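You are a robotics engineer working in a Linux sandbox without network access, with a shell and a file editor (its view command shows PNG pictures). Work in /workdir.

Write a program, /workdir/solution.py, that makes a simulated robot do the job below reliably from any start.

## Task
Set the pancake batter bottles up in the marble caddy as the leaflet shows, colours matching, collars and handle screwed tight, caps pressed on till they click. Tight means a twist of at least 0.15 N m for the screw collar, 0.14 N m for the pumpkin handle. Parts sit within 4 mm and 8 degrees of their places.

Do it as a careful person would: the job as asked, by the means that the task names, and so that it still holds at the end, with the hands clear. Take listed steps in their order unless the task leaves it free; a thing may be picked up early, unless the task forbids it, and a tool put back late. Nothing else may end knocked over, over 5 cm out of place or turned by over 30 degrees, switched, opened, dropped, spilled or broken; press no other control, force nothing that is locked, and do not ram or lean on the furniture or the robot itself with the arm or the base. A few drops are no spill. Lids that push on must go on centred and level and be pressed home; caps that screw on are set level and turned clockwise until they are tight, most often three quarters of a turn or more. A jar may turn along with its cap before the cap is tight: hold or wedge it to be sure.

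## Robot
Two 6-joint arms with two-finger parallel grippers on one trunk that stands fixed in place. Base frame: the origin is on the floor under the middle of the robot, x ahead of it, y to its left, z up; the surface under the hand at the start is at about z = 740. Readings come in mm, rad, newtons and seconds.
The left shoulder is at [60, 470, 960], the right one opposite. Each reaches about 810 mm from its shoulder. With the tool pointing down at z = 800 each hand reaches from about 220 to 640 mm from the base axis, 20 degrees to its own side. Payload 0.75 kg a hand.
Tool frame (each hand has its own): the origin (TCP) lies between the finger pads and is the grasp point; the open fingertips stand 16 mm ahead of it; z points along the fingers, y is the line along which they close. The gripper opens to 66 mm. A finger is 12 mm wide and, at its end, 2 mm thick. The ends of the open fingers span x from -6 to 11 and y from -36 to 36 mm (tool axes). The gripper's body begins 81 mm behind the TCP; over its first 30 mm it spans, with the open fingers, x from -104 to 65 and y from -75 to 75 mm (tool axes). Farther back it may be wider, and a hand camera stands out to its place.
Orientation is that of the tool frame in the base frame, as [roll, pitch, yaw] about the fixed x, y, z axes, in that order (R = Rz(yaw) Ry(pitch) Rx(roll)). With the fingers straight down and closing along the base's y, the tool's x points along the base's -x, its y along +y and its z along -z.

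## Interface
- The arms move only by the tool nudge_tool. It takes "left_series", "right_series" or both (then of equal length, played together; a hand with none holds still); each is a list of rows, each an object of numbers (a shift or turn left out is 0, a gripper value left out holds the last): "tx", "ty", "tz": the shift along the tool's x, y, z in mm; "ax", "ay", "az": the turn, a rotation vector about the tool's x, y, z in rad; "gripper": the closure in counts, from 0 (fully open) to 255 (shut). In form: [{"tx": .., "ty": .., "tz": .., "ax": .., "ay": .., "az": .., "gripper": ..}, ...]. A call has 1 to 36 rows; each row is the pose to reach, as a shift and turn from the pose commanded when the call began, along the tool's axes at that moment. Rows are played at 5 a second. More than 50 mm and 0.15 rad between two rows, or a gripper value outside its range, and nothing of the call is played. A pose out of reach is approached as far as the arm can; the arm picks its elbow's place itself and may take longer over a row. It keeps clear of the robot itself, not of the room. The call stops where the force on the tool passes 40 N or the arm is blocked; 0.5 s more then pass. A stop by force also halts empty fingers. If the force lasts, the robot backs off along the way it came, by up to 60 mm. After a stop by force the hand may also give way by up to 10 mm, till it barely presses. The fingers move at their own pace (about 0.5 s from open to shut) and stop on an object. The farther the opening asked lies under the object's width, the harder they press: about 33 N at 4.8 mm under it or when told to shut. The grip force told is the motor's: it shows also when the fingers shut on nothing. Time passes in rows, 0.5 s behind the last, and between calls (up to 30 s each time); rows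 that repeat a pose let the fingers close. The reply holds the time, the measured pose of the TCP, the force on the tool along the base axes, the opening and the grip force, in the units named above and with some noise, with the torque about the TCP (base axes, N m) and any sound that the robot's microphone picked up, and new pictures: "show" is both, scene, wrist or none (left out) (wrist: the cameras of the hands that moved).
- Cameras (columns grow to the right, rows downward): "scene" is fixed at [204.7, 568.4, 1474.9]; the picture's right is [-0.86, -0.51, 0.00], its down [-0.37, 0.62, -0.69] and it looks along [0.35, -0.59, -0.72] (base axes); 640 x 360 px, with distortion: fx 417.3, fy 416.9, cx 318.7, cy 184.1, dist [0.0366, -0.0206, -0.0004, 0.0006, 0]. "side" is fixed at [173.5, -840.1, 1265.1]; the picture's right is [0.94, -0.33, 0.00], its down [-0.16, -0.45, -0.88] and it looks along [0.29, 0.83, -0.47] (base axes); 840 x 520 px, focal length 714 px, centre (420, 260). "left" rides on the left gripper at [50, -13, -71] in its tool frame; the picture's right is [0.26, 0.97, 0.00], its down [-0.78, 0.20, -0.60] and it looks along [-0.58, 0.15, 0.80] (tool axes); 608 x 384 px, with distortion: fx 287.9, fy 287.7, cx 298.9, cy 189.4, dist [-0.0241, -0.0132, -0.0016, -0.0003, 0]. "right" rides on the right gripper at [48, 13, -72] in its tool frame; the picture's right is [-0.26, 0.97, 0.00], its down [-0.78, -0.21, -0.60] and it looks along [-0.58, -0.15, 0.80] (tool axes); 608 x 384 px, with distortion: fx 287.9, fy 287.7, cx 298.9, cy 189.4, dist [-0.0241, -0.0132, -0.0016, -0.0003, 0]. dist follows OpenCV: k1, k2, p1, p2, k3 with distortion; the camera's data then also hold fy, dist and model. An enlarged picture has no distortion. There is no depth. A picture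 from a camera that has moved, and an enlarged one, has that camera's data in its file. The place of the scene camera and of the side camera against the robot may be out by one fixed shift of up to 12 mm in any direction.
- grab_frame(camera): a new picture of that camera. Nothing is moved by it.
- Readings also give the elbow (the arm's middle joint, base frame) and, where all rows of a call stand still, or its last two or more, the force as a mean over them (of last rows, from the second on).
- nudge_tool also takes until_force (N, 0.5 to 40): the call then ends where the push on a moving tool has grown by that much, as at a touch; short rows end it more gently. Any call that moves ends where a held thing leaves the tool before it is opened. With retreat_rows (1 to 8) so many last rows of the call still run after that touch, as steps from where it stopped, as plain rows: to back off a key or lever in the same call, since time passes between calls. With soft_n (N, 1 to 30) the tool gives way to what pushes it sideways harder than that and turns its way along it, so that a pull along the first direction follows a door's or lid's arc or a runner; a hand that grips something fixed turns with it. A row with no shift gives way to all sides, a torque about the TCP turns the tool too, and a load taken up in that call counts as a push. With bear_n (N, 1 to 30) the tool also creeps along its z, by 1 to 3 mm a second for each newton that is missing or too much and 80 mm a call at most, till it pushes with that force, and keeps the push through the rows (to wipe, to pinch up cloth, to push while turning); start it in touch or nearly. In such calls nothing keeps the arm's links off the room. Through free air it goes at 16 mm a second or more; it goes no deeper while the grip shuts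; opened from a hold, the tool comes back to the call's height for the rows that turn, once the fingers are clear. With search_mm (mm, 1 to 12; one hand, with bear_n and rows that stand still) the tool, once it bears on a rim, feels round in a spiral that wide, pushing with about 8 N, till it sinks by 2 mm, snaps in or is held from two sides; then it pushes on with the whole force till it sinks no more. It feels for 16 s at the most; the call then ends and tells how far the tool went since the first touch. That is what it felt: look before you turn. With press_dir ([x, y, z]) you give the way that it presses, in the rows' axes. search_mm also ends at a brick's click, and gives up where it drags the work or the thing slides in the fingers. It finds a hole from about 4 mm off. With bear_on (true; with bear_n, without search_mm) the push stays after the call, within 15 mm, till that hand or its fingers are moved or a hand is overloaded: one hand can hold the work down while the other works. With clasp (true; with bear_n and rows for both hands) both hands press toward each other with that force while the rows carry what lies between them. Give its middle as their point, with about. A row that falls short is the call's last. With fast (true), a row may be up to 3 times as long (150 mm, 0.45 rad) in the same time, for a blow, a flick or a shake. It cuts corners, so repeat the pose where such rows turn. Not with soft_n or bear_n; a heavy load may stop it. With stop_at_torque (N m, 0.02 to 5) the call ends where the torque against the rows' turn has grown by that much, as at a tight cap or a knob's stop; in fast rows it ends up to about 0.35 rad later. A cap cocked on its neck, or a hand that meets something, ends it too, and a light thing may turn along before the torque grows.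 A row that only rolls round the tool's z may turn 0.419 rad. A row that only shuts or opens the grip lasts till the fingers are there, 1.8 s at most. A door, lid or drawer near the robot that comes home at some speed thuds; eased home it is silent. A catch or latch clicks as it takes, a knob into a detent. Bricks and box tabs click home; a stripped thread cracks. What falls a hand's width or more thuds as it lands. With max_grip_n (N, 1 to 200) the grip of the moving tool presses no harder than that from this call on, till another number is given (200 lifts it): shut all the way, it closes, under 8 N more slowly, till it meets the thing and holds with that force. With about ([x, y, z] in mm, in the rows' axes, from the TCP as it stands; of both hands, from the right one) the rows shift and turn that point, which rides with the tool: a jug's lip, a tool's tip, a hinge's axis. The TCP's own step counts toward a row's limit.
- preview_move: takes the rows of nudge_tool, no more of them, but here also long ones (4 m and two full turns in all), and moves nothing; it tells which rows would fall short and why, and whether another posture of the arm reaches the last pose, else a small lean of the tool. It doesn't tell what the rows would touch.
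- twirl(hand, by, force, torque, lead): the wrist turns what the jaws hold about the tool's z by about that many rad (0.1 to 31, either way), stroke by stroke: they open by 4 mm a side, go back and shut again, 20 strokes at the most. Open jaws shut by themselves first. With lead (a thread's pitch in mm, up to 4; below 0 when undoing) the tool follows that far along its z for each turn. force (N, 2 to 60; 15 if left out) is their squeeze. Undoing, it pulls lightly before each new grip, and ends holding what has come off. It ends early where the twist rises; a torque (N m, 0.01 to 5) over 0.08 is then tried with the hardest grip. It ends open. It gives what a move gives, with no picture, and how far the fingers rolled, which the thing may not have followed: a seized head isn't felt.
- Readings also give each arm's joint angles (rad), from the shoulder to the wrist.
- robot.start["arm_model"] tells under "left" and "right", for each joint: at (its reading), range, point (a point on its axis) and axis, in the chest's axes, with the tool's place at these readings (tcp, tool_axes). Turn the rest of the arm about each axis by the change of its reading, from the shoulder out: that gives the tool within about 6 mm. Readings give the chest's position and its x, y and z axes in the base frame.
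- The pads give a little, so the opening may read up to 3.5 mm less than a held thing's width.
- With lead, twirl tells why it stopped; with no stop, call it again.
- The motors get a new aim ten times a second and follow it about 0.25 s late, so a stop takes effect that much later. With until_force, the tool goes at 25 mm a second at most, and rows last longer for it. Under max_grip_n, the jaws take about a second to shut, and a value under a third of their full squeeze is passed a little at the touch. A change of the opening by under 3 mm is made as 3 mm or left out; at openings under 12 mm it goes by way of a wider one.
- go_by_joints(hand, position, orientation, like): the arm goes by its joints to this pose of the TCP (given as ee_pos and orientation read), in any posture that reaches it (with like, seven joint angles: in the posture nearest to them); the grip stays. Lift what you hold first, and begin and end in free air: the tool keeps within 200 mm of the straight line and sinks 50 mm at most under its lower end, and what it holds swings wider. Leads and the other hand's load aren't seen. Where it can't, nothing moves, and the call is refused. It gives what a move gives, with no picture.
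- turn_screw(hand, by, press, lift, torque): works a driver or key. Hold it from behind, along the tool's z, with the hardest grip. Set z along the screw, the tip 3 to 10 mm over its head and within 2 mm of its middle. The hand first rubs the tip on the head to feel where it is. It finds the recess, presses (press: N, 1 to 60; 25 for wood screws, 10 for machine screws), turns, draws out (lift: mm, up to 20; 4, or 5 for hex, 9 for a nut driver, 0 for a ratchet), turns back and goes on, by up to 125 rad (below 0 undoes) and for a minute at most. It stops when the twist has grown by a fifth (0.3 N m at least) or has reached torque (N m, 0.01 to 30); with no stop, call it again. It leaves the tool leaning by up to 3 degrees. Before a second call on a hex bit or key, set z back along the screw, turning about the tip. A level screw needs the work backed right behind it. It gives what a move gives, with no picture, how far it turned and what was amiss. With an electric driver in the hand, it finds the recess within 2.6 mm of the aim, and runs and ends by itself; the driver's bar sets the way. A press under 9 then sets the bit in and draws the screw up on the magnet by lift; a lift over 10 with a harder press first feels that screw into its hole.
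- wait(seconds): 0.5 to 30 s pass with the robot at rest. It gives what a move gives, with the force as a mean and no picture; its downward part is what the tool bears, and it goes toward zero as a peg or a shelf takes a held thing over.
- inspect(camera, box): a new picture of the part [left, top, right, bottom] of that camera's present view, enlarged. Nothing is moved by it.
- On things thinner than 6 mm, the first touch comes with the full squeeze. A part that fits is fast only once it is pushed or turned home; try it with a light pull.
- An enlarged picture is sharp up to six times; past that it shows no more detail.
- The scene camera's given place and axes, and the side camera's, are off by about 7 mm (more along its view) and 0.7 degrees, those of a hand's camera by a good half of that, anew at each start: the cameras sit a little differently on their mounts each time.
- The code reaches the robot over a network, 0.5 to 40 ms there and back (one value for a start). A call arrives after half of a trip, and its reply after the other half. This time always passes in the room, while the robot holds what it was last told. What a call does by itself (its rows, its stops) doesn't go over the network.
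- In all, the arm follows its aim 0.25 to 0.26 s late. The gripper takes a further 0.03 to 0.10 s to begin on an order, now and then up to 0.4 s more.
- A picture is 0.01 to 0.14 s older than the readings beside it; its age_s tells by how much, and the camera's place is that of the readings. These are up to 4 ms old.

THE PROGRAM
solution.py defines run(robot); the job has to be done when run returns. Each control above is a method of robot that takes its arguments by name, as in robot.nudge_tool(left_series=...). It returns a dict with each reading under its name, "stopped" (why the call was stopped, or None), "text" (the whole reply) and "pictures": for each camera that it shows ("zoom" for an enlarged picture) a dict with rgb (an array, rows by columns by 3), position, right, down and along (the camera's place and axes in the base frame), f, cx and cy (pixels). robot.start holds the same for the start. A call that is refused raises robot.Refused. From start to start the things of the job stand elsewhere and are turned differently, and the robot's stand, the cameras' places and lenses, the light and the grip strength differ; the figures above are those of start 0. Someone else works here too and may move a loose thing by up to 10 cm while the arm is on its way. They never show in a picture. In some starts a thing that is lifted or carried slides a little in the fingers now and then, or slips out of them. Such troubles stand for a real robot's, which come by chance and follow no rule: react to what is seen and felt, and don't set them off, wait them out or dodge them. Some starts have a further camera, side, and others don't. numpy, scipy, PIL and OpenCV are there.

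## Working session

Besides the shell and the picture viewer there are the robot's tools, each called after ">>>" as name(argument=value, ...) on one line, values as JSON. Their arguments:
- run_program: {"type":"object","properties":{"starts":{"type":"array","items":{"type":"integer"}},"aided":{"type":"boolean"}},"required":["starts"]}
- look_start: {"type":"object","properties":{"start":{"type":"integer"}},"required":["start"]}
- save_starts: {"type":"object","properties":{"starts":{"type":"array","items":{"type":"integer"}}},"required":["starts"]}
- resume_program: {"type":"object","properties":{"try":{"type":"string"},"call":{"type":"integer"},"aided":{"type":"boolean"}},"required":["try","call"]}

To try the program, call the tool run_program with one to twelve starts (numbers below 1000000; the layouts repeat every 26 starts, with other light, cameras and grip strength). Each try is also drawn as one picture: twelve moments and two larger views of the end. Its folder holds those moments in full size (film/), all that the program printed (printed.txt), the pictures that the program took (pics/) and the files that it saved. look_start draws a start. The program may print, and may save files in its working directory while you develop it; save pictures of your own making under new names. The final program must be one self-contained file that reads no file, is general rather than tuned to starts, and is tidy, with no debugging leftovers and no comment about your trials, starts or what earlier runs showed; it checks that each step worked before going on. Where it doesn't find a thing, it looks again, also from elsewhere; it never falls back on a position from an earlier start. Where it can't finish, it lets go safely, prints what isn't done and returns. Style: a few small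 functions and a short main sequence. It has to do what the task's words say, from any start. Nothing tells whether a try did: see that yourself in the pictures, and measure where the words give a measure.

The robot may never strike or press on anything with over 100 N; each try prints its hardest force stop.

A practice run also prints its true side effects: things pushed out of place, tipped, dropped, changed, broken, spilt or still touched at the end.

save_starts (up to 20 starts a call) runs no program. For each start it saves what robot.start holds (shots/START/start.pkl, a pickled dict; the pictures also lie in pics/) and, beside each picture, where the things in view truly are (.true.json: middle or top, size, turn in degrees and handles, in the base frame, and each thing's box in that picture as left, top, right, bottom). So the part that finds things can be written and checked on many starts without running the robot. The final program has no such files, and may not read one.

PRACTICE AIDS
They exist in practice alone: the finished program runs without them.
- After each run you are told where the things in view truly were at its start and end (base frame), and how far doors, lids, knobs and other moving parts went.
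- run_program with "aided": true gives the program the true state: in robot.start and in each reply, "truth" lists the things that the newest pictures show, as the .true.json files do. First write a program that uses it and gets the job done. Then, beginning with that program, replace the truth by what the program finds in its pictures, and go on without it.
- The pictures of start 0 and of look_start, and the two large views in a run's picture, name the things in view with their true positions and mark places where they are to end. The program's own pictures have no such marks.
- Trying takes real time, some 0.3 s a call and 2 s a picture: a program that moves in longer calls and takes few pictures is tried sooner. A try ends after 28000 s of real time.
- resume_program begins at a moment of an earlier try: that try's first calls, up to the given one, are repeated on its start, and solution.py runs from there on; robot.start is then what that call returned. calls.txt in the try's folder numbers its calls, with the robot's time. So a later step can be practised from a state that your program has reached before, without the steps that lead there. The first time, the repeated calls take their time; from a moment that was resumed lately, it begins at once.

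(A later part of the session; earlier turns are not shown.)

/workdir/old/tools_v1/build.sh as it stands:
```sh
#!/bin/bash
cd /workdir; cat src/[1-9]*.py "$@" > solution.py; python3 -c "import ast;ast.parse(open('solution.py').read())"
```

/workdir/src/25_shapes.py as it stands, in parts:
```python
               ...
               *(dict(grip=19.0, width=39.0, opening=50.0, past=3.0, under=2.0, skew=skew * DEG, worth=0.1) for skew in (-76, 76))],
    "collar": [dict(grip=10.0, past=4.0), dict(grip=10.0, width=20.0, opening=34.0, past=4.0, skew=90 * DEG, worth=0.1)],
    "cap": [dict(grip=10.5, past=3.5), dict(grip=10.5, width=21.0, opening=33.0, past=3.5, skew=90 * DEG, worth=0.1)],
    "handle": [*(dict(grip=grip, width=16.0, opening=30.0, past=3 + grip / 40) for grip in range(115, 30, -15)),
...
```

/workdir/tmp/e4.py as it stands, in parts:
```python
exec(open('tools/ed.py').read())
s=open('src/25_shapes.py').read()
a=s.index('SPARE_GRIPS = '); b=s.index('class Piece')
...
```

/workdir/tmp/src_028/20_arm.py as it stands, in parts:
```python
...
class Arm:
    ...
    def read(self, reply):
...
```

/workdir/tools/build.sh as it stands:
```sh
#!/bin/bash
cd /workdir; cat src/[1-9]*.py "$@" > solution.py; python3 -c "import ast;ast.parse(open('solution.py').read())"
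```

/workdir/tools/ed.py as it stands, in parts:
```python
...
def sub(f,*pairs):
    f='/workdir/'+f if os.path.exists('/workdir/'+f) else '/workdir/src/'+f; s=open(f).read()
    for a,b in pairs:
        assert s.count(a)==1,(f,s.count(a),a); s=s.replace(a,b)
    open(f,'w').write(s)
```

```bash
cd /workdir && cat src/80_steps.py src/90_main.py
```

```text
# ---------------------------------------------------------------- taking and setting down

RELAY_SPOTS = [(x, y) for x in (340, 290, 390) for y in (50, -50, 0, 100, -100, 150, -150)]


def approach(cell, arm, thing, hold):
    """Looks at the thing from close by, and brings the open fingers round it."""
    cell.park(cell.other(arm))
    cell.go(arm, shift(z=30) @ thing.pose @ hold, OPEN)
    views = [cell.close_up(arm, thing.pivot - 10 * UP, 70)]
    known, score = thing.pose, fit(thing, views, resting_doubt(thing, 2.5, 0.5), cell.besides(thing))
    if score < LEAST_SCORE:
        thing.pose, thing.missed_at = known, known[:3, 3]
        raise Failed(f"the {thing} is not where it was")
    goal = thing.pose @ hold
    arm.move(shift(z=15) @ goal, thing.part.opening)
    arm.settle(shift(z=15) @ goal, 1.5, 4)
    arm.move(goal, mm=5)
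    arm.settle(goal, 1.0, 1.5)


def holds(arm, thing):
    return -5 < arm.width - thing.part.width < 3


def lift(arm, rise):
    arm.move(arm.forward(raised(arm, arm.tool, arm.tool[2, 3] + rise) + arm.zero), mm=10)


def pick(cell, arm, thing, hold):
    thing.failed_grasps.append(thing.pose @ hold)
    approach(cell, arm, thing, hold)
    arm.grip(0, 6)
    arm.grip(0)
    if not holds(arm, thing):
        raise Failed(f"the fingers missed the {thing}")
    thing.failed_grasps.clear()
    arm.held, arm.grasp, arm.clicked = thing, np.linalg.inv(arm.tool) @ thing.pose, False
    lift(arm, 25)


def let_go(arm, thing):
    """Opens the fingers and lifts them clear."""
    if arm.held:
        thing.pose, arm.held = arm.tool @ arm.grasp, None
    arm.grip(thing.part.opening)
    thing.part = PARTS[thing.kind]
    lift(arm, HOVER - 10)


def look_in_hand(cell, arm):
    """Finds how the held thing sits in the fingers."""
    thing = arm.held
    thing.pose = arm.tool @ arm.grasp
    views = [cell.close_up(arm, thing.pivot - 10 * UP, 70)]
    thing.pose = arm.tool @ arm.grasp
    if thing.kind == "handle":
        swing(thing, views, arm.tool[:3, 1], cell.besides(thing))
    fit(thing, views, (1.5, 1.5, 2.5, 0.03, 0.03, 0), cell.besides(thing))
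    arm.grasp = np.linalg.inv(arm.tool) @ thing.pose


def set_down(cell, arm, pose):
    """Sets the held thing on the table."""
    thing = arm.held
    cell.go(arm, shift(z=25) @ pose @ np.linalg.inv(arm.grasp))
    look_in_hand(cell, arm)
    goal = pose @ np.linalg.inv(arm.grasp)
    arm.settle(shift(z=10) @ goal, 2, 4)
    arm.move(shift(z=-4) @ goal, mm=3)
    let_go(arm, thing)
    thing.come_to_rest()


def end_pose(way, thing, place):
    """The thing's pose at the place, turned so that the hand comes from the side it should."""
    return place @ turn(2, way.end_heading - way.heading)


def free_poses(cell, thing, tilt):
    """Poses at this lean in which the thing can be put on the table, well clear of all else."""
    poses = np.array([pose for spot in RELAY_SPOTS for pose in resting_poses(thing, spot, [tilt], 45)])
    return poses[clearance(carry(poses, thing.points), cell.blocks(thing)) > 25]


def landings(thing):
    """The leans at which to set the thing down: righted by up to a quarter turn, or else as it is."""
    tilt = round(lean(thing.pose) / DEG)
    return max(thing.part.rests[0], tilt - 90), tilt


def relay(cell, thing, ends):
    """Moves the thing to a spot from which a hand can bring it to its place, or at least right it. Any grip will do for this."""
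    grips = [thing.part, *(thing.part._replace(**change) for change in SPARE_GRIPS.get(thing.kind, ()))]
    grips = {grip: cell.eases(thing, grip, thing.pose) for grip in grips}
    grip = max(grips, key=lambda grip: min(np.max(list(grips[grip].values())), grip.worth) - abs(grip.grip - 100) / 500)
    for tilt in landings(thing):
        found = []
        for pose in free_poses(cell, thing, tilt):
            there = cell.eases(thing, grip, pose)
            first = best_transfer(thing, grips[grip], there)
            if first.ease > -0.15:
                second = best_transfer(thing, cell.eases(thing, thing.part, pose), ends)
                righting = max(table[np.abs(SLANTS) < 1].max() for table in there.values())
                found.append((first.merit + (second.merit + 2 if second.ease > 0.15 else righting), first, pose))
        if found:
            _, way, pose = max(found, key=lambda each: each[0])
            thing.part = grip
            pick(cell, way.arm, thing, grasp(grip, way.heading, way.slant))
            return set_down(cell, way.arm, end_pose(way, thing, pose))
    raise Failed(f"no way to take up the {thing}")


def entry(cell, thing):
    """The shift from a thing's place to where it is carried first: over it, or for the handle beside a gap between the bottles."""
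    gaps = [cell.caddy.pose[:2, :2] @ pocket * -2.3 for pocket in POCKETS.values()]
    return shift(*min(gaps, key=lambda gap: gap[0]) * (thing.kind == "handle"), thing.part.over - thing.part.loose + 17)


def fetch(cell, thing, place):
    """Takes the thing and holds it near its place; gives the arm, and the place turned to suit it."""
    part = thing.part
    ends, entries = (cell.eases(thing, part, pose, 10) for pose in (place, entry(cell, thing) @ place))
    for arm in cell.arms:
        ends[arm] = np.minimum(ends[arm], entries[arm])
        if thing.kind == "handle":
            drooped, from_own_side = np.roll(ends[arm], 1, axis=0), -1.5 * arm.side * np.sin(spin(place) + HEADINGS)
            ends[arm] = np.minimum(ends[arm], drooped).clip(None, from_own_side)
    for _ in range(5):
        way = best_transfer(thing, cell.eases(thing, part, thing.pose), ends)
        if way.ease > 0.15:
            pick(cell, way.arm, thing, grasp(part, way.heading, way.slant))
            place = end_pose(way, thing, place)
            cell.go(way.arm, entry(cell, thing) @ place @ np.linalg.inv(way.arm.grasp))
            return way.arm, place
        relay(cell, thing, ends)
    raise Failed(f"no way to bring the {thing} to its place")


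# ---------------------------------------------------------------- putting together

# Twists in N m: the one that ends a stroke, and the one, as read with the wrist's own friction, that shows a tight thread.
SNUG, TIGHT = 0.15, 0.27
PITCH, MOST_TURNS = 2.0, 8


def eye_of(arm):
    return (arm.tool @ arm.eye)[:3, 3]


def lip_of(thing, place):
    """The point at which the thing meets what it is to stand on."""
    return place[:3, 3] + (thing.part.lip - thing.part.loose) * UP


def watch(cell, arm, thing, place, across):
    """Brings the other hand's camera to bear on the place, across the view from this arm's camera."""
    cell.watch(cell.other(arm), lip_of(thing, place) + 5 * UP, [thing, cell.caddy, *cell.stack(place)], eye_of(across))


def close_view(cell, arm, thing, place):
    """A close view of the thing over its place, tied to what it is to stand on."""
    base = [t for t in cell.stack(place) if t is not thing] or [t for t in (cell.caddy, *cell.seated()) if t is not thing]
    tall = np.ptp(thing.points[:, 2])
    span = 90 + 0.7 * tall * (tall > 50)
    view = cell.close_up(arm, lip_of(thing, place) + (span / 2 - 45) * UP, span)
    register(view, joined(*base), cell.besides(*base))
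    return view


def measure(cell, arm, thing, place, doubt):
    """Fits the thing, over its place, to views from two sides; gives the error found in the arm's own place."""
    views, drift = [close_view(cell, cell.other(arm), thing, place)], np.eye(4)
    if thing.kind == "handle":
        watch(cell, arm, thing, place, cell.other(arm))
        views.append(close_view(cell, cell.other(arm), thing, place))
    else:
        views.append(close_view(cell, arm, thing, place))
        drift = shift(*views[1].drift)
    if arm.held:
        thing.pose = drift @ arm.tool @ arm.grasp
        if thing.kind == "handle":
            swing(thing, views, arm.tool[:3, 1], cell.besides(thing))
    doubts = doubt * np.array([1, 1, 1.5, 0.02, 0.02, 0.02 * (thing.kind == "bottle")])
    if fit(thing, views, doubts, cell.besides(thing)) < LEAST_SCORE:
        raise Failed(f"the {thing} is not to be seen")
    return drift


def align(cell, arm, place, doubt):
    """The tool's pose that has the held thing at its place, by what the cameras see."""
    arm.held.pose = arm.tool @ arm.grasp
    drift = measure(cell, arm, arm.held, place, doubt)
    arm.grasp = np.linalg.inv(drift @ arm.tool) @ arm.held.pose
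    return np.linalg.inv(drift) @ place @ np.linalg.inv(arm.grasp)


def lower(arm, step):
    arm.play(arm.aims([arm.q + share * step for share in np.minimum(np.arange(1, 9) / 6, 1)]))


def dip(arm, goal, depth):
    """Lines the tip up by the wrist, then swings it by the shoulder alone through the goal and this much deeper."""
    arc = arm.slopes()[0][:, 1]
    for _ in range(6):
        across = (arm.miss(goal) - arc / arc[2] * arm.miss(goal)[2])[:2]
        if np.hypot(*across) > 0.5:
            arm.follow([arm.q + arm.shifted(across, WRIST)])
    lower(arm, np.eye(6)[1] * (arm.miss(goal)[2] - depth) / arc[2])


def stir(arm):
    """Leads the tip round a widening spiral and back, so that it finds its way on."""
    angles = np.arange(1, 33) * np.pi / 4
    radii = np.minimum(angles / 3, 20 * (angles[-1] - angles) / np.pi).clip(0, 6)
    arm.play([arm.aim + arm.shifted((r * np.cos(a), r * np.sin(a)), WRIST) for r, a in zip(radii, angles)])


def sink(arm, goal):
    """Lets the held bottle down to the floor of its pocket."""
    lower(arm, arm.shifted((0, 0, arm.miss(goal)[2]), [1, *WRIST]))
    if arm.miss(goal)[2] < -7:
        stir(arm)


def lead_in(cell, arm, place):
    """Sees how the handle hangs, and leads it in between the bottles; gives its place, turned to suit the arm."""
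    thing, outside, turns = arm.held, entry(cell, arm.held), np.arange(-90, 91, 5) * DEG
    watch(cell, arm, thing, outside @ place, arm)
    align(cell, arm, outside @ place, 2.5)
    cell.park(cell.other(arm))
    tools = place @ turn(2, turns) @ np.linalg.inv(arm.grasp)
    room = np.min([ease(arm, at @ tools, thing.part.opening, cell.blocks(thing), 35) for at in (outside, shift())], 0)
    best = np.argmax(np.minimum(room, 0.5) - 0.3 * np.abs(turns))
    if room[best] < 0:
        raise Failed(f"the {thing} has swung too far in the fingers")
    arm.move(outside @ tools[best])
    arm.move(shift(z=outside[2, 3]) @ tools[best], mm=10)
    return place @ turn(2, turns[best])


def seat(cell, arm, place):
    """Lowers the held thing into or onto its place."""
    thing, part = arm.held, arm.held.part
    at = lambda height: shift(z=height - part.loose) @ goal
    watch(cell, arm, thing, place, arm)
    goal = align(cell, arm, place, 2.5)
    arm.settle(at(part.over + 10), 2, 4)
    for attempt in range(15):
        arm.settle(at(part.lip + 6), 1.5)
        if thing.kind == "bottle" or attempt and thing.kind != "handle":
            watch(cell, arm, thing, place, cell.other(arm))
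        goal = align(cell, arm, place, 1.0)
        arm.settle(at(part.lip + 6), 2.5, 2.5)
        dip(arm, at(part.lip), 9 if thing.kind == "handle" else 11)
        if arm.miss(at(part.lip - 7))[2] < 0 and thing.kind != "handle":
            stir(arm)
        align(cell, arm, place, 1.5)
        off = (thing.pose - place)[:3, 3]
        if off[2] < part.lip - part.loose - 4.5 and np.hypot(*off[:2]) < 4:
            if thing.kind == "bottle":
                sink(arm, at(part.loose - 2))
            return
    arm.move(at(part.over + 15))
    raise Failed(f"the {thing} does not go on")


def press(arm):
    """Pushes the held cap down, ever harder, till it clicks; takes a new grip if it slides in the fingers."""
    q, tool = arm.q, arm.tool
    for _ in range(3):
        for force in np.arange(8, 40, 3):
            if arm.clicked or arm.force[2] > 26:
                break
            aim = q - arm.sag(q) + arm.strain(q, force) + np.sign(arm.strain(q, 1)) * arm.slack(q) * [0, 1, 1, 0, 0, 0]
            arm.play([*np.linspace(arm.aim, aim, 3 if force > 8 else 5)[1:], aim, aim])
        arm.relax()
        if arm.clicked:
            return
        arm.grip(arm.held.part.opening)
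        arm.settle(tool, 1.0, 1.0)
        arm.grip(0)
    print(f"Not done: the {arm.held} was not heard to click.")


class Wrench:
    """A hand set round a collar or the handle, which it can turn clockwise by strokes as wide as reach."""

    def __init__(self, cell, thing):
        midway = shift(z=(thing.part.home - thing.seat[2, 3]) / 2) @ thing.pose
        self.arm, slant, heading, self.reach = best_stroke(cell.eases(thing, thing.part, midway, 35))
        self.thing, self.hold = thing, grasp(thing.part, heading, slant)
        approach(cell, self.arm, thing, self.hold)
        self.foot = shift(*thing.pivot[:2], thing.pose[2, 3] - thing.seat[2, 3]) @ turn(2, spin(thing.pose))

    @property
    def angle(self):
        return -spin(np.linalg.inv(self.foot) @ self.arm.tool @ np.linalg.inv(self.hold))

    def arc(self, start, end):
        angles = np.linspace(start, end, int(abs(end - start) / 0.12) + 2)[1:]
        return list(self.arm.solve(self.foot @ shift(z=self.thing.seat[2, 3]) @ turn(2, -angles) @ self.hold))

    def stroke(self, start, end, **guard):
        """Grips and turns, and tells whether the guard stopped it."""
        path = self.arc(start, end)
        stopped = self.arm.play([self.arm.aim] + self.arm.aims(path + path[-1:] * 2), 0, **guard)
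        if not holds(self.arm, self.thing):
            raise Failed(f"the fingers lost the {self.thing}")
        return stopped

    def back(self):
        self.arm.follow(self.arc(self.angle, 0), self.thing.part.width + 9)

    def tighten(self):
        """Turns on by small steps, and tells whether the twist grew enough."""
        for angle in np.arange(0, min(self.reach, 24 * DEG), 3 * DEG):
            self.stroke(angle, angle + 3 * DEG)
            if self.arm.torque[2] > TIGHT:
                return True
        self.back()
        return False


def screw(cell, thing):
    """Turns the thing till it stops a stroke and then stands a twist well over the one asked for; gives the arm."""
    wrench = Wrench(cell, thing)
    for _ in range(int(MOST_TURNS * 2 * np.pi / wrench.reach)):
        stopped = wrench.stroke(0, wrench.reach, stop_at_torque=SNUG)
        thing.seat[2, 3] = max(thing.seat[2, 3] - max(wrench.angle, 0) / (2 * np.pi) * PITCH, thing.part.home)
        wrench.back()
        if stopped and wrench.tighten():
            print(f"The {thing} is tight at {wrench.arm.torque[2]:.2f} N m.")
            let_go(wrench.arm, thing)
            return wrench.arm
    raise Failed(f"the {thing} does not get tight")


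def check(cell, arm, thing, place, height):
    """Makes sure by the cameras that the thing sits at its place, at this height."""
    thing.pose = wanted = shift(z=height - thing.part.loose) @ place
    measure(cell, arm, thing, place, 1.5)
    middle = shift(z=np.ptp(thing.points[:, 2]) / 2)
    off = np.linalg.inv(wanted @ middle) @ thing.pose @ middle
    if np.hypot(*off[:2, 3]) > 4 or abs(off[2, 3]) > 2.5 or lean(off) > 6 * DEG:
        raise Failed(f"the {thing} does not sit right")
    thing.pose = wanted
    cell.park(cell.other(arm))


# ---------------------------------------------------------------- the job

STEPS = [*(("bottle", colour) for colour in COLOURS), *(("nozzle", colour) for colour in COLOURS),
         *(("collar", colour) for colour in COLOURS[::-1]), *(("cap", colour) for colour in COLOURS), ("handle", None)]


def set_up(cell, thing, colour):
    """Brings one part to the pocket of this colour, or to the middle, and fastens it."""
    for needed in (cell.caddy, thing):
        if needed.pose is None:
            raise Failed(f"the {needed} is not to be found")
    part = thing.part = PARTS[thing.kind]
    spot = POCKETS.get(colour, (0, 0))
    place = cell.caddy.pose @ shift(*spot, part.loose)
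    if thing.seat is None:
        arm, place = fetch(cell, thing, place)
        if thing.kind == "handle":
            place = lead_in(cell, arm, place)
        seat(cell, arm, place)
        if thing.kind == "cap":
            press(arm)
        let_go(arm, thing)
        check(cell, arm, thing, place, part.home if thing.kind == "cap" else part.loose)
        thing.seat = np.linalg.inv(cell.caddy.pose) @ thing.pose
    if thing.kind in ("collar", "handle"):
        arm = screw(cell, thing)
        watch(cell, arm, thing, place, arm)
        check(cell, arm, thing, place, part.home)
    thing.seat = shift(*spot, part.home)
    thing.pose = cell.caddy.pose @ thing.seat


def withdraw(cell):
    """Sets down what is still held, and parks the hands."""
    for arm in sorted(cell.arms, key=lambda arm: arm is not cell.watcher):
        if arm.held and holds(arm, arm.held):
            poses = (free_poses(cell, arm.held, landings(arm.held)[0])[:, None] @ turn(2, HEADINGS[::2])).reshape(-1, 4, 4)
            set_down(cell, arm, poses[carry_ease(arm, poses @ np.linalg.inv(arm.grasp), cell.blocks(arm.held)).argmax()])
        elif arm.held:
            arm.held.pose, arm.held = arm.tool @ arm.grasp, None
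        arm.grip(OPEN)
        cell.park(arm)


def persist(cell, *steps):
    """Tries the steps in turn till one of them works, and tells whether one did."""
    for step in steps:
        try:
            step(cell)
            return True
        except Exception as trouble:
            print(f"Trouble: {trouble}.")
    return False


def do_step(cell, kind, colour):
    fitting = [t for t in cell.things if t.kind == kind and t.colour in (colour, None) and t.seat is None]

    def attempt(cell):
        set_up(cell, max(fitting, key=lambda thing: thing.score), colour)

    def start_anew(cell):
        withdraw(cell)
        cell.look_again()
        attempt(cell)

    return persist(cell, attempt, *[start_anew] * 5)


def run(robot):
    cell, to_do = Cell(robot), list(STEPS)
    if persist(cell, *[Cell.get_to_know] * 3):
        while to_do and do_step(cell, *to_do[0]):
            del to_do[0]
    if not persist(cell, *[withdraw] * 3):
        for arm in cell.arms:
            arm.grip(OPEN)
        print("The hands are not clear.")
    for kind, colour in to_do:
        print(f"Not done: the {colour or 'pumpkin'} {kind}.")
```

```bash
cd /workdir && python3 - <<'E'
exec(open('tools/ed.py').read())
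sub('25_shapes.py',("width=20.0, opening=34.0","width=20.0, opening=42.0"),("width=21.0, opening=33.0","width=21.0, opening=38.0"))
E
cat tmp/fk.sh; cat tools/fake.py; cat src/30_view.py src/55_find.py
```

```text
cd /workdir; (python3 tools/fake.py $(seq 0 12) > tmp/fa.txt 2>&1 & python3 tools/fake.py $(seq 13 25) > tmp/fb.txt 2>&1; wait); cat tmp/fa.txt tmp/fb.txt | grep "^[0-9]* t " | awk '{print $1,$3,$7,$9,$11,$13}' | tr -d ',}' | tr '\n' '|'; echo; grep  FAILED tmp/fake*/log.txt | sort | uniq -c
"""Kinematic smoke test without vision: fake.py layout..."""
import sys,os,pickle,numpy as np,json,glob,time
os.chdir('/workdir'); exec(open('tools/lib.py').read().replace('def draw','def draw0'))
def fit(t,views,doubt,others=()): return 1.0
def register(v,t,o): pass
def swing(t,v,a,o): pass
def know(s):
    arms,things,blocks=layout(S); s.clutter=blocks
    for t in s.things:
        o=[o for o in things if (o.kind,o.colour)==(t.kind,t.colour)][0]; things.remove(o); t.pose=o.pose; t.score=1
    if 'HANDLE' in os.environ:
        n=0; del STEPS[:-1]
        for t in s.things:
            if t.kind in('caddy','handle','block'): continue
            col=t.colour or COLOURS[n]; n+=t.colour is None; t.seat=shift(*POCKETS[col],t.part.home); t.pose=s.caddy.pose@t.seat
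    for a in s.arms: a.follow(a.sweep(a.q,a.solve(station(a,*SURVEY[-1]))))
Cell.get_to_know=know; Cell.look_again=lambda s:None
exec(open('tools/dev.py').read()); dump=lambda *a:None; draw=lambda *a:np.zeros((2,2,3),np.uint8)
class Robot:
    class Refused(Exception): pass
    def __init__(s,start):
        s.start=start; s.t=0; s.arms={h:Arm(s,h) for h in('left','right')}; s.w={'left':66.,'right':66.}; s.tw=0; s.n=0
    def reply(s):
        r={'stopped':None,'text':'','time_s':s.t,'pictures':{}}
        for h,a in s.arms.items():
            T=a.forward(a.q); r[h+'_ee_pos']=T[:3,3]; r[h+'_orientation']=Rotation.from_matrix(T[:3,:3]).as_euler('xyz')
            r[h+'_joint angles']=np.insert(a.q*[-a.side,1,1,-a.side,1,-a.side],2,0); r[h+'_force']=[0,0,0]; r[h+'_ft_torque']=[0,0,.3*(s.tw>5)]; r[h+'_grip_width']=s.w[h]; r[h+'_finger_force']=0
        return r
    def pic(s,h,box=(0,0,608,384)):
        a=s.arms[h]; C=a.forward(a.q)@a.eye; k=608/(box[2]-box[0])
        return dict(rgb=np.full((384,608,3),128,np.uint8),position=C[:3,3],right=C[:3,0],down=C[:3,1],along=C[:3,2],f=288*k,cx=(299-box[0])*k,cy=(189-box[1])*k)
    def nudge_tool(s,show=None,max_grip_n=None,**kw):
        fr=sys._getframe(); names=[]; thing=None
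        while fr: names.append(fr.f_code.co_name); thing=fr.f_locals.get('thing',thing); fr=fr.f_back
        s.tw=s.tw+.5 if 'screw' in names else 0
        for h,a in s.arms.items():
            rows=kw.get(h+'_series')
            if rows is None: continue
            assert 1<=len(rows)<=36; P=[as_pose(np.array([r.get(k,0) for k in ROW_KEYS])) for r in rows]
            for A,B in zip([np.eye(4)]+P,P):
                st=as_step(np.linalg.inv(A)@B); assert np.linalg.norm(st[:3])<=50 and np.linalg.norm(st[3:])<=.15,st
                aim=joints_for(a.shoulder,a.forward(a.aim)@B); assert not np.isnan(aim).any()
                if (np.minimum(aim-JOINT_LOW,JOINT_HIGH-aim)<-.05).any() and s.n>1: log('LIMIT',aim)
                q=aim+a.sag(a.q); a.q=np.clip(a.q,q-.8*a.slack(q),q+.8*a.slack(q))
                o=s.arms['left' if h=='right' else 'right']; d=cKDTree(arm_points(o,o.q)).query(arm_points(a,a.q))[0].min()
                if d<40 and s.n>1: log('NEAR',round(d))
            a.aim=aim; s.t+=.5+len(rows)/5
            if 'gripper' in rows[0]: g=rows[0]['gripper']; s.w[h]=66*(1-g/255) if g<255 else thing.part.width-1
        s.n+=1; r=s.reply()
        if 'stop_at_torque' in kw and s.tw>3: r['stopped']='torque'
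        if 'press' in names: r['text']='heard: snap'
        return r
    def wait(s,seconds): s.t+=seconds; return s.reply()
    def inspect(s,camera,box): return {'text':'','pictures':{'zoom':s.pic(camera,box)}}
for S in map(int,sys.argv[1:]):
    os.makedirs(f'/workdir/tmp/fake{S}',exist_ok=True); os.chdir(f'/workdir/tmp/fake{S}'); os.system('rm -f *'); t0=time.time()
    r=Robot(pickle.load(open(f'/workdir/shots/{S}/start.pkl','rb'))); run(r); L=open('log.txt').read()
    print(S,'t',round(r.t),'cpu',round(time.time()-t0),{k:L.count(k) for k in('relay','FAILED','LIMIT','NEAR')},flush=True); os.system('rm -f *.jpg *.key')
# ---------------------------------------------------------------- pictures

def camera_pose(picture):
    pose = shift(*picture["position"])
    pose[:3, :3] = Rotation.from_matrix(np.c_[picture["right"], picture["down"], picture["along"]]).as_matrix()
    return pose


@functools.lru_cache(40)
def blurred(view, width):
    return cv2.GaussianBlur(view.rgb.astype(np.float32), (0, 0), width)


class View:
    """A picture from a hand's camera, freed of distortion."""

    def __init__(self, arm, picture, arms):
        self.arm, self.hands = arm, {a: (a.q, a.width) for a in (arm, *arms)}
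        self.on_tool = np.linalg.inv(arm.forward(arm.q)) @ arm.stand @ camera_pose(picture)
        self.focal = np.array([picture["f"], picture.get("fy", picture["f"])])
        self.centre = np.array([picture["cx"], picture["cy"]])
        self.rgb, self.drift = picture["rgb"], np.zeros(3)
        self.size = np.array(self.rgb.shape[1::-1])
        if "dist" in picture:
            lens = np.r_[np.c_[np.diag(self.focal), self.centre], [[0, 0, 1]]]
            self.rgb = cv2.undistort(self.rgb, lens, np.array(picture["dist"], float))
        self.place()

    def place(self):
        """Works out where the camera and the fingers were, by the arms' calibration."""
        tools = {arm: arm.forward(q + arm.zero) for arm, (q, _) in self.hands.items()}
        self.fingers = [f for arm, (_, width) in self.hands.items() for f in fingers(tools[arm], width)]
        self.pose = shift(*self.drift) @ tools[self.arm] @ self.arm.mount @ self.on_tool
        self.inverse, self.eye = np.linalg.inv(self.pose), self.pose[:3, 3]
        return self.pose

    def project(self, points):
        seen = carry(self.inverse, points)
        return seen[..., :2] / np.maximum(seen[..., 2:], 1.0) * self.focal + self.centre

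    def rays(self, pixels):
        """Directions of pixels in the camera's axes."""
        return unit(np.c_[(pixels - self.centre) / self.focal, np.ones(len(pixels))])

    def scale(self, point):
        """Pixels to a millimetre at this point."""
        return self.focal[0] / np.linalg.norm(point - self.eye)

    def blurred(self, width):
        return blurred(self, np.exp(round(3 * np.log(width)) / 3))

    def clear(self, things=()):
        """A mask of what the hand's own fingers and these things leave free."""
        mask = np.ones(self.rgb.shape[:2], np.uint8)
        for margin, solids in ((9, self.fingers[:2]), (3, solids_of(things))):
            for piece, pose in solids:
                cv2.fillConvexPoly(mask, cv2.convexHull(self.project(carry(pose, piece.points)).astype(np.int32)), 0)
            mask = cv2.erode(mask, np.ones((2 * margin + 1,) * 2))
        return mask

    def shows(self, points, solids=()):
        """Which points are in the picture, and behind no finger and none of the solids."""
        seen = (np.abs(self.project(points) - self.size / 2) < self.size / 2 - 5).all(-1)
        ways = unit(points - self.eye)
        for margin, group in ((1.5, self.fingers), (-0.15, solids)):
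            for piece, pose in group:
                middle = pose[:3, :3] @ piece.middle + pose[:3, 3] - self.eye
                near = seen & (middle @ middle - (ways @ middle) ** 2 < (piece.radius + 3) ** 2)
                if near.any():
                    own = carry(np.linalg.inv(pose), np.r_[[self.eye], points[near]])
                    seen[near] = ~piece.hides(own[0], own[1:], margin)
        return seen


# ---------------------------------------------------------------- finding things

HUES = {"purple": (0.5, 0.86), "green": (-0.45, -0.89), "orange": (0.6, -0.8)}
CELL, SURE_SCORE = 4.0, 0.38
GRID = np.stack(np.meshgrid(np.arange(180, 900, CELL), np.arange(-680, 680, CELL), indexing="ij"), -1)
LAYERS = np.array([10.0, 22.0, 35.0, 55.0, 75.0, 95.0])


def marks(view, known):
    """For each pixel: whether it has each of the colours, whether there are edges about it, whether it shows the room."""
    picture, clear = np.log(view.blurred(1.0) + 8), view.clear(known)
    chroma = picture[..., ::2] - picture[..., 1:2]
    chroma -= np.median(chroma[clear > 0], axis=0)
    least = np.maximum(0.9 * np.linalg.norm(chroma, axis=2), 0.3)
    span = cv2.morphologyEx(picture.mean(2), cv2.MORPH_GRADIENT, np.ones((5, 5)))
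    busy = cv2.GaussianBlur(np.minimum(span / 0.25, 1), (0, 0), 2)
    return [(mark * clear).astype(np.float32) for mark in (*(chroma @ hue > least for hue in HUES.values()), busy, 1)]


def votes(views, known):
    """For each colour and for edges: the share of the views that show it at each place of each layer over the table."""
    total = np.zeros((5, len(LAYERS), *GRID.shape[:2]))
    for view in views:
        found = marks(view, known)
        for i, height in enumerate(LAYERS):
            points = np.dstack([GRID, np.full(GRID.shape[:2], TABLE + height)])
            pixels = view.project(points).astype(np.float32)
            weight = 200 / np.linalg.norm(points - view.eye, axis=2)
            total[:, i] += [weight * cv2.remap(mark, pixels, None, cv2.INTER_LINEAR) for mark in found]
    return dict(zip((*HUES, "busy"), total[:4] / (total[4] + 0.3)))


def likely_spots(thing, shares, blocks):
    """The free places that look most like the thing in colour and size."""
    if thing.kind == "caddy":
        far = np.hypot(*np.mgrid[-32:33, -32:33]) * CELL
        ring = np.exp(-((far - 99) / 5) ** 2) - 0.85 * np.exp(-((far - 116) / 5) ** 2)
        score = cv2.filter2D(shares["busy"][2], -1, ring)
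    elif thing.kind == "nozzle":
        share = shares["busy"][:2].mean(0)
        score = gaussian_filter(share, 3) - gaussian_filter(share, 8)
    else:
        size = np.ptp(thing.pieces[0].points[:, 0]) / CELL
        share = shares[thing.pieces[0].tone][:1 if thing.kind in ("collar", "cap") else 2].mean(0)
        score = gaussian_filter(share ** 2, size / 4) - gaussian_filter(share ** 2, size / 1.5)
    peaks = (score == maximum_filter(score, 7)) & (score > 0)
    spots = GRID[peaks][np.argsort(-score[peaks])]
    free = clearance(np.c_[spots, np.full(len(spots), TABLE)][:, None], blocks) > 0
    return spots[free][:12]


def resting_poses(thing, spot, tilts, step):
    """The ways in which the thing may rest on the table at these leans, with its main piece over the spot."""
    for tilt in tilts:
        tipped = turn(1, tilt * DEG) @ shift(z=-thing.pieces[0].middle[2])
        period = 360 if tilt % 180 or thing.kind == "caddy" else 90 if thing.kind in ("bottle", "block") else 1
        for heading in range(0, period, step):
            yield shift(*spot, TABLE - carry(tipped, thing.points)[:, 2].min()) @ turn(2, heading * DEG) @ tipped


def resting_doubt(thing, across, up):
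    """How far the pose of a resting thing may be off."""
    round_ = np.sin(lean(thing.pose)) < 0.3 and thing.kind not in ("bottle", "caddy", "block")
    tilt = 0.01 * across if thing.kind == "handle" else 0
    return across, across, up, tilt, tilt, 0 if round_ else across * min(1 / np.ptp(thing.points) * 3, 0.04)


def best_views(views, point, count):
    """The views that show the point largest."""
    return sorted((v for v in views if v.shows(point[None])[0]), key=lambda v: -v.scale(point))[:count]


def try_spot(thing, spot, views, others, count):
    """The likeliest ways in which the thing rests at the spot, each with how well the views bear it out."""
    draws, near, tried = np.random.default_rng(0).normal(size=(200, 6)), best_views(views, np.r_[spot, TABLE + 20], 6), []
    for thing.pose in resting_poses(thing, spot, thing.part.rests, 10 if thing.kind in ("caddy", "handle") else 20):
        steps = draws * resting_doubt(thing, 4, 2)
        steps[:, :2] += draws[:, 3:4] * thing.pose[:2, 2] * 15 * (thing.kind == "bottle")
        scores = agreement(thing, near, (), steps, 2.0)
        thing.step(steps[scores.argmax()])
        tried.append((scores.max() + 0.1 * (lean(thing.pose) < 0.3), thing.pose))
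    for _, thing.pose in sorted(tried, key=lambda pair: -pair[0])[:count]:
        score = fit(thing, best_views(views, thing.pivot + 20 * UP, 12), resting_doubt(thing, 3, 2), others)
        score -= 0.1 * (np.linalg.norm(thing.pose[:3, 3] - thing.missed_at) < 15)
        yield score * (clearance(carry(thing.pose, thing.pieces[0].middle[None]), columns(others)) > 0), thing.pose


def candidates(thing, views, shares, others, count):
    """The thing's likeliest poses on the table, each with how well the views bear it out, the best first."""
    found = [(0.0, shift())]
    for spot in likely_spots(thing, shares, columns(others)):
        found.append(max(try_spot(thing, spot, views, others, count), key=lambda pair: pair[0] + 0.04 * pair[1][2, 2]))
        if found[-1][0] > {"nozzle": 0.45, "collar": 0.85}.get(thing.kind, 0.7):
            break
    return sorted(found, key=lambda pair: -pair[0] - 0.04 * pair[1][2, 2])


def clutter(shares, points, things):
    """Columns for all else on the table: what is coloured, and what has a pattern, like the leaflet."""
    coloured = np.cumprod(sum(shares[colour] for colour in HUES) > 0.6, axis=0).sum(0)
    points = np.r_[points, np.c_[GRID[coloured > 0], TABLE + 10 + LAYERS[coloured[coloured > 0] - 1]]]
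    inside = ((points[:, :2] > GRID[10, 0]) & (points[:, :2] < GRID[-1, -1])).all(1) & (points[:, 2] > TABLE + 15)
    points = points[inside & (clearance(points[:, None], columns(things) + (0, 0, 10, 10)) > 0)]
    points = points[np.argsort(-points[:, 2])]
    points = points[np.unique(points[:, :2] // 12, axis=0, return_index=True)[1]]
    return np.c_[points[:, :2], np.full(len(points), 12), points[:, 2] + 5]
```

```bash
cd /workdir && cat tools/dev.py | head -70; tools/build.sh; head -5 tools/lib.py
```

```text
# ================================================================ development wrappers (never in the final file)
import pickle, time, os, copy, sys, types, glob, traceback, functools
np.set_printoptions(precision=2, suppress=True, linewidth=190)
_m=sys.modules['devmod']=types.ModuleType('devmod')
for _c in(Cell,Arm,Thing,Piece,View,Part): _c.__module__='devmod'; setattr(_m,_c.__name__,_c)
D6=np.array([1,1,1,57.3,57.3,57.3]); DEPTH=[0]; CELL_=[None]; SH=[0]; QUIET=[0]
def log(*a): print(' '*DEPTH[0],*a, file=open('log.txt','a'))
KIND={'batter bottle':'bottle','piping nozzle':'nozzle','screw collar':'collar','nozzle cap':'cap','pumpkin handle':'handle','marble caddy':'caddy'}
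class Spy:
    def __init__(s,robot): s.r=robot; s.start=robot.start; s.Refused=robot.Refused; s.n=0; s.last=[]; s.t=0
    def __getattr__(s,k):
        if k.startswith('__'): raise AttributeError(k)
        f=getattr(s.r,k)
        def call(**kw):
            r=f(**kw); s.n+=1; s.t=r.get('time_s',s.t)
            if r.get('truth'): s.last=r['truth']
            snd=[l for l in r['text'].split('\n') if 'heard' in l.lower()]
            if 'out of reach' in r['text']: log('   ! reach',s.n,re.findall('out of reach.*',r['text'])[0][45:130])
            if r.get('stopped') or snd: log('   !',s.n,k,r.get('stopped'),snd)
            print(s.n,k,{a:(len(b) if a.endswith('series') else b) for a,b in kw.items()},'\n',r['text'],file=open('texts.txt','a'))
            return r
        return call
def dump(obj,path,cell):
    r=cell.robot; cell.robot=None
    for a in cell.arms: a.robot=None
    pickle.dump(obj,open(path,'wb')); cell.robot=r
    for a in cell.arms: a.robot=r
def save(cell,name):
    r=cell.robot; st={k:v for k,v in r.start.items() if k in('pictures','arm_model')}; name=f'c{r.n:04}_{name}'
    dump((cell,st,r.n),name+'.pkl',cell); np.savetxt(name+'.key',np.r_[cell.arms[0].q,cell.arms[1].q]); log('== saved',name,'t',round(r.t),'cpu',round(time.process_time()))
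def restore(robot,path):
    cell,st,n=pickle.load(open(path,'rb')); r=Spy(robot); r.start=st; r.n=n; cell.robot=r
    for a in cell.arms: a.robot=r
    for t in cell.things: t.pieces=pieces_of(t.kind,t.colour); t.part=PARTS[t.kind]
    CELL_[0]=cell; return cell
def resume(robot):
    q=np.concatenate([np.delete(np.array(robot.start[h+'_joint angles']),2)*[-s,1,1,-s,1,-s] for h,s in(('left',1),('right',-1))])
    only=open('/workdir/tmp/resume_from').read().split() if os.path.exists('/workdir/tmp/resume_from') else ['*']
    f=min(sorted(glob.glob(f'/workdir/runs/{only[0]}*.key'))[::-1],key=lambda f:np.abs(np.loadtxt(f)-q).max()); log('resuming',f,np.abs(np.loadtxt(f)-q).max())
    cell=restore(robot,f[:-3]+'pkl')
    for a in cell.arms: a.read(robot.start)
    return cell
def draw(view,things,others=(),gamma=0.8):
    im=(255*(view.rgb/255.)**gamma).astype(np.uint8)
    for i,t in enumerate(things):
        p,n,_=outline(t,view,[o for o in (*things,*others) if o is not t])
        for u in view.project(p): cv2.circle(im,tuple((u*16).astype(int).tolist()),12,(255,0,0) if i==0 else (0,255,255),-1,cv2.LINE_AA,4)
    return im
def name_of(x):
    if isinstance(x,Arm): return x.name
    if isinstance(x,Transfer): return f'[{x.arm.name} ease {x.ease:.2f} slant {np.degrees(x.slant):.0f} h {np.degrees(x.heading):.0f}>{np.degrees(x.end_heading):.0f}]'
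    if isinstance(x,(Thing,str,int)): return str(x)
    if isinstance(x,float): return f'{x:.2f}'
    if isinstance(x,np.ndarray) and x.shape==(4,4): return str(x[:3,3].round())
    return ''
def wrap(owner,name):
    def deco(g):
        f=globals()[name] if owner is None else getattr(owner,name)
        w=lambda *a,**k:g(f,*a,**k)
        globals().__setitem__(name,w) if owner is None else setattr(owner,name,w)
    return deco
def traced(name):
    def g(f,*a,**k):
        r=CELL_[0].robot; log(f'{name} #{r.n} t{r.t:.0f}',*[s for s in map(name_of,a) if s]); DEPTH[0]+=1
        try: return f(*a,**k)
        except Exception as e:
            if not hasattr(e,'told'): e.told=1; log('FAILED',repr(e))
            raise
import pickle,sys,glob,time,os
exec(''.join(open(f).read() for f in sorted(glob.glob('/workdir/src/[1-9]*.py'))))
np.set_printoptions(precision=2, suppress=True, linewidth=170)
class R: pass
def load(d):
```

```bash
cd /workdir && sed -n 70,140p tools/dev.py; time bash tmp/fk.sh; grep -h -A3 "relay" tmp/fake*/log.txt | grep -i "bottle" | head -30
```

```text
            raise
        finally: DEPTH[0]-=1
    return g
for _n in 'set_up pick relay set_down lead_in seat press screw check withdraw let_go'.split():
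    if _n in globals(): wrap(None,_n)(traced(_n))
for _n in 'look_again examine'.split(): wrap(Cell,_n)(traced(_n))
@wrap(Cell,'__init__')
def _(f,s,robot): f(s,Spy(robot)); CELL_[0]=s
@wrap(Cell,'survey')
def _(f,s):
    v=f(s); dump((s,v),f'survey{s.robot.n:04}.dat',s); return v
@wrap(Cell,'get_to_know')
def _(f,s):
    f(s); log('zero',*[np.degrees(a.zero) for a in s.arms],'stand',as_step(s.arms[0].stand)*D6,'clutter',len(s.clutter))
    for t in s.besides(): log(t,t.pose[:3,3].round(),f'lean {np.degrees(lean(t.pose)):.0f} score {t.score:.2f}')
@wrap(Cell,'watch')
def _(f,s,arm,point,*a):
    f(s,arm,point,*a); d=eye_of(arm)-point; log(f'watch az {np.degrees(np.arctan2(d[1],d[0])):.0f} el {np.degrees(np.arcsin(unit(d)[2])):.0f} far {np.linalg.norm(d):.0f}')
@wrap(None,'candidates')
def _(f,t,*a):
    QUIET[0]+=1; r=f(t,*a); QUIET[0]-=1
    if DEPTH[0] or r[0][0]<SURE_SCORE: log('found',t,*[f'{p[:3,3].round()} l{lean(p)/DEG:.0f} {s:.2f}' for s,p in r[:3] if s])
    return r
@wrap(None,'try_spot')
def _(f,t,spot,views,others,count):
    if count<10: return f(t,spot,views,others,count)
    QUIET[0]+=1; r=list(f(t,spot,views,others,count)); QUIET[0]-=1; r.sort(key=lambda p:-p[0]); t.pose=r[0][1]; c=CELL_[0]
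    log('examined',t,[f'{s:.2f} l{lean(p)/DEG:.0f} h{np.degrees(np.arctan2(p[1,2],p[0,2])):.0f}' for s,p in r[:7]])
    tag=f'x{c.robot.n:04}_{t.kind}'; cv2.imwrite(tag+'.jpg',np.hstack([draw(v,[t],others) for v in views])[...,::-1],[1,92]); dump((views,t,spot,list(others)),tag+'.dat',c)
    return r
BASE=[]
@wrap(None,'register')
def _(f,v,t,o):
    QUIET[0]+=1; P=t.pose
    try: f(v,t,o)
    finally: QUIET[0]-=1; t.pose=P; BASE[:]=[t]; v.note=f'{v.arm.name[0]} {v.drift.round(1)} {agreement(t,[v],o)[0]:.2f} n{len(outline(t,v,o,3.0)[0])}'
@wrap(None,'fit')
def _(f,t,views,doubt,others=()):
    if QUIET[0]: return f(t,views,doubt,others)
    P,p=t.pose,t.pivot; r=f(t,views,doubt,others); SH[0]+=1; c=CELL_[0]; tag=f'v{c.robot.n:04}_{t.kind}'
    log('fit',t,f'{r:.2f} pivot',t.pivot-p,'turn',np.degrees(as_step(t.pose@np.linalg.inv(P))[3:]),*[getattr(v,'note','') for v in views if len(views)<4],tag if len(views)<4 else '')
    if len(views)<4:
        base=BASE if hasattr(views[0],'note') else []; rest=[o for o in others if not(base and np.hypot(*(o.pose-base[0].pose)[:2,3])<15)]
        cv2.imwrite(tag+'.jpg',np.hstack([draw(v,[t,*base],rest) for v in views])[...,::-1],[1,92])
        dump((views,t,P,np.array(doubt),list(others),list(base)),tag+'.dat',c)
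    return r
@wrap(None,'swing')
def _(f,t,v,axis,o):
    P=t.pose; f(t,v,axis,o); log('swing',round(np.degrees(as_step(t.pose@np.linalg.inv(P))[3:]@axis),1))
@wrap(None,'measure')
def _(f,cell,arms,t,place,*a):
    r=f(cell,arms,t,place,*a); d=t.pose@np.linalg.inv(place); log('  -> off',(t.pose-place)[:3,3],'tilt',np.degrees(as_step(d)[3:])); return r
@wrap(None,'best_stroke')
def _(f,*a):
    r=f(*a); log('stroke',r[0].name,np.degrees(r[1]).round(),np.degrees(r[2:])); return r
@wrap(None,'end_pose')
def _(f,way,*a): log('way',name_of(way)); return f(way,*a)
@wrap(Arm,'settle')
def _(f,s,goal,*a):
    n=s.robot.n; f(s,goal,*a); log('settle',s.robot.n-n,(s.tool-goal)[:3]@np.r_[s.tip,1],np.degrees(as_step(s.tool@np.linalg.inv(goal))[3:]).round(1))
@wrap(Arm,'play')
def _(f,s,aims,width=None,**k):
    r=f(s,aims,width,**k); who=sys._getframe(2).f_code.co_name
    if who in('lower','stir','press','stroke') or (who=='grip' and width==0): log(' ',who,(s.tool@np.r_[s.tip,1])[:3].round(1),'F',s.force,'T',s.torque,f'{s.torque@s.tool[:3,2]/s.tool[2,2]:.2f}','w',s.width,s.squeeze)
    return r
@wrap(None,'do_step')
def _(f,cell,kind,colour):
    save(cell,f'{kind}_{colour}'); return f(cell,kind,colour)
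if os.path.exists('/workdir/tmp/only'):
    STEPS=[s for s in STEPS if s[0] in open('/workdir/tmp/only').read().split()]
@wrap(None,'run')
0 861 1 0 0 0|1 905 2 0 0 0|2 873 1 0 0 0|3 946 5 0 0 0|4 847 0 0 0 0|5 80 6 6 0 0|6 835 1 0 0 0|7 831 0 0 0 0|8 861 1 0 0 0|9 880 2 0 0 0|10 845 0 0 0 0|11 838 1 0 0 0|12 823 0 0 0 0|13 940 2 0 0 0|14 833 1 0 0 0|15 444 6 6 0 0|16 911 2 0 0 0|17 819 0 0 0 0|18 840 1 0 0 0|19 837 1 0 0 0|20 862 1 0 0 0|21 844 0 0 0 0|22 873 2 0 2 0|23 846 0 0 0 0|24 892 2 0 0 0|25 804 0 0 0 0|
      6 tmp/fake15/log.txt:   FAILED Failed('no way to take up the purple collar')
      6 tmp/fake5/log.txt:   FAILED Failed('no way to take up the green bottle')
  relay #2 t6 purple bottle
   pick #2 t6 left purple bottle [ -0.  -0. 105.]
    fit purple bottle 1.00 pivot [0. 0. 0.] turn [0. 0. 0.]  v0006_bottle
  relay #59 t72 green bottle
   pick #59 t72 left green bottle [ -3.   4. 103.]
    fit green bottle 1.00 pivot [0. 0. 0.] turn [0. 0. 0.]  v0062_bottle
  relay #52 t68 green bottle
   FAILED Failed('no way to take up the green bottle')
  relay #55 t73 green bottle
   FAILED Failed('no way to take up the green bottle')
  relay #57 t74 green bottle
   FAILED Failed('no way to take up the green bottle')
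  relay #59 t76 green bottle
   FAILED Failed('no way to take up the green bottle')
  relay #61 t77 green bottle
   FAILED Failed('no way to take up the green bottle')
  relay #63 t79 green bottle
   FAILED Failed('no way to take up the green bottle')
real	7m40.446s
user	14m29.888s
sys	0m6.535s
```

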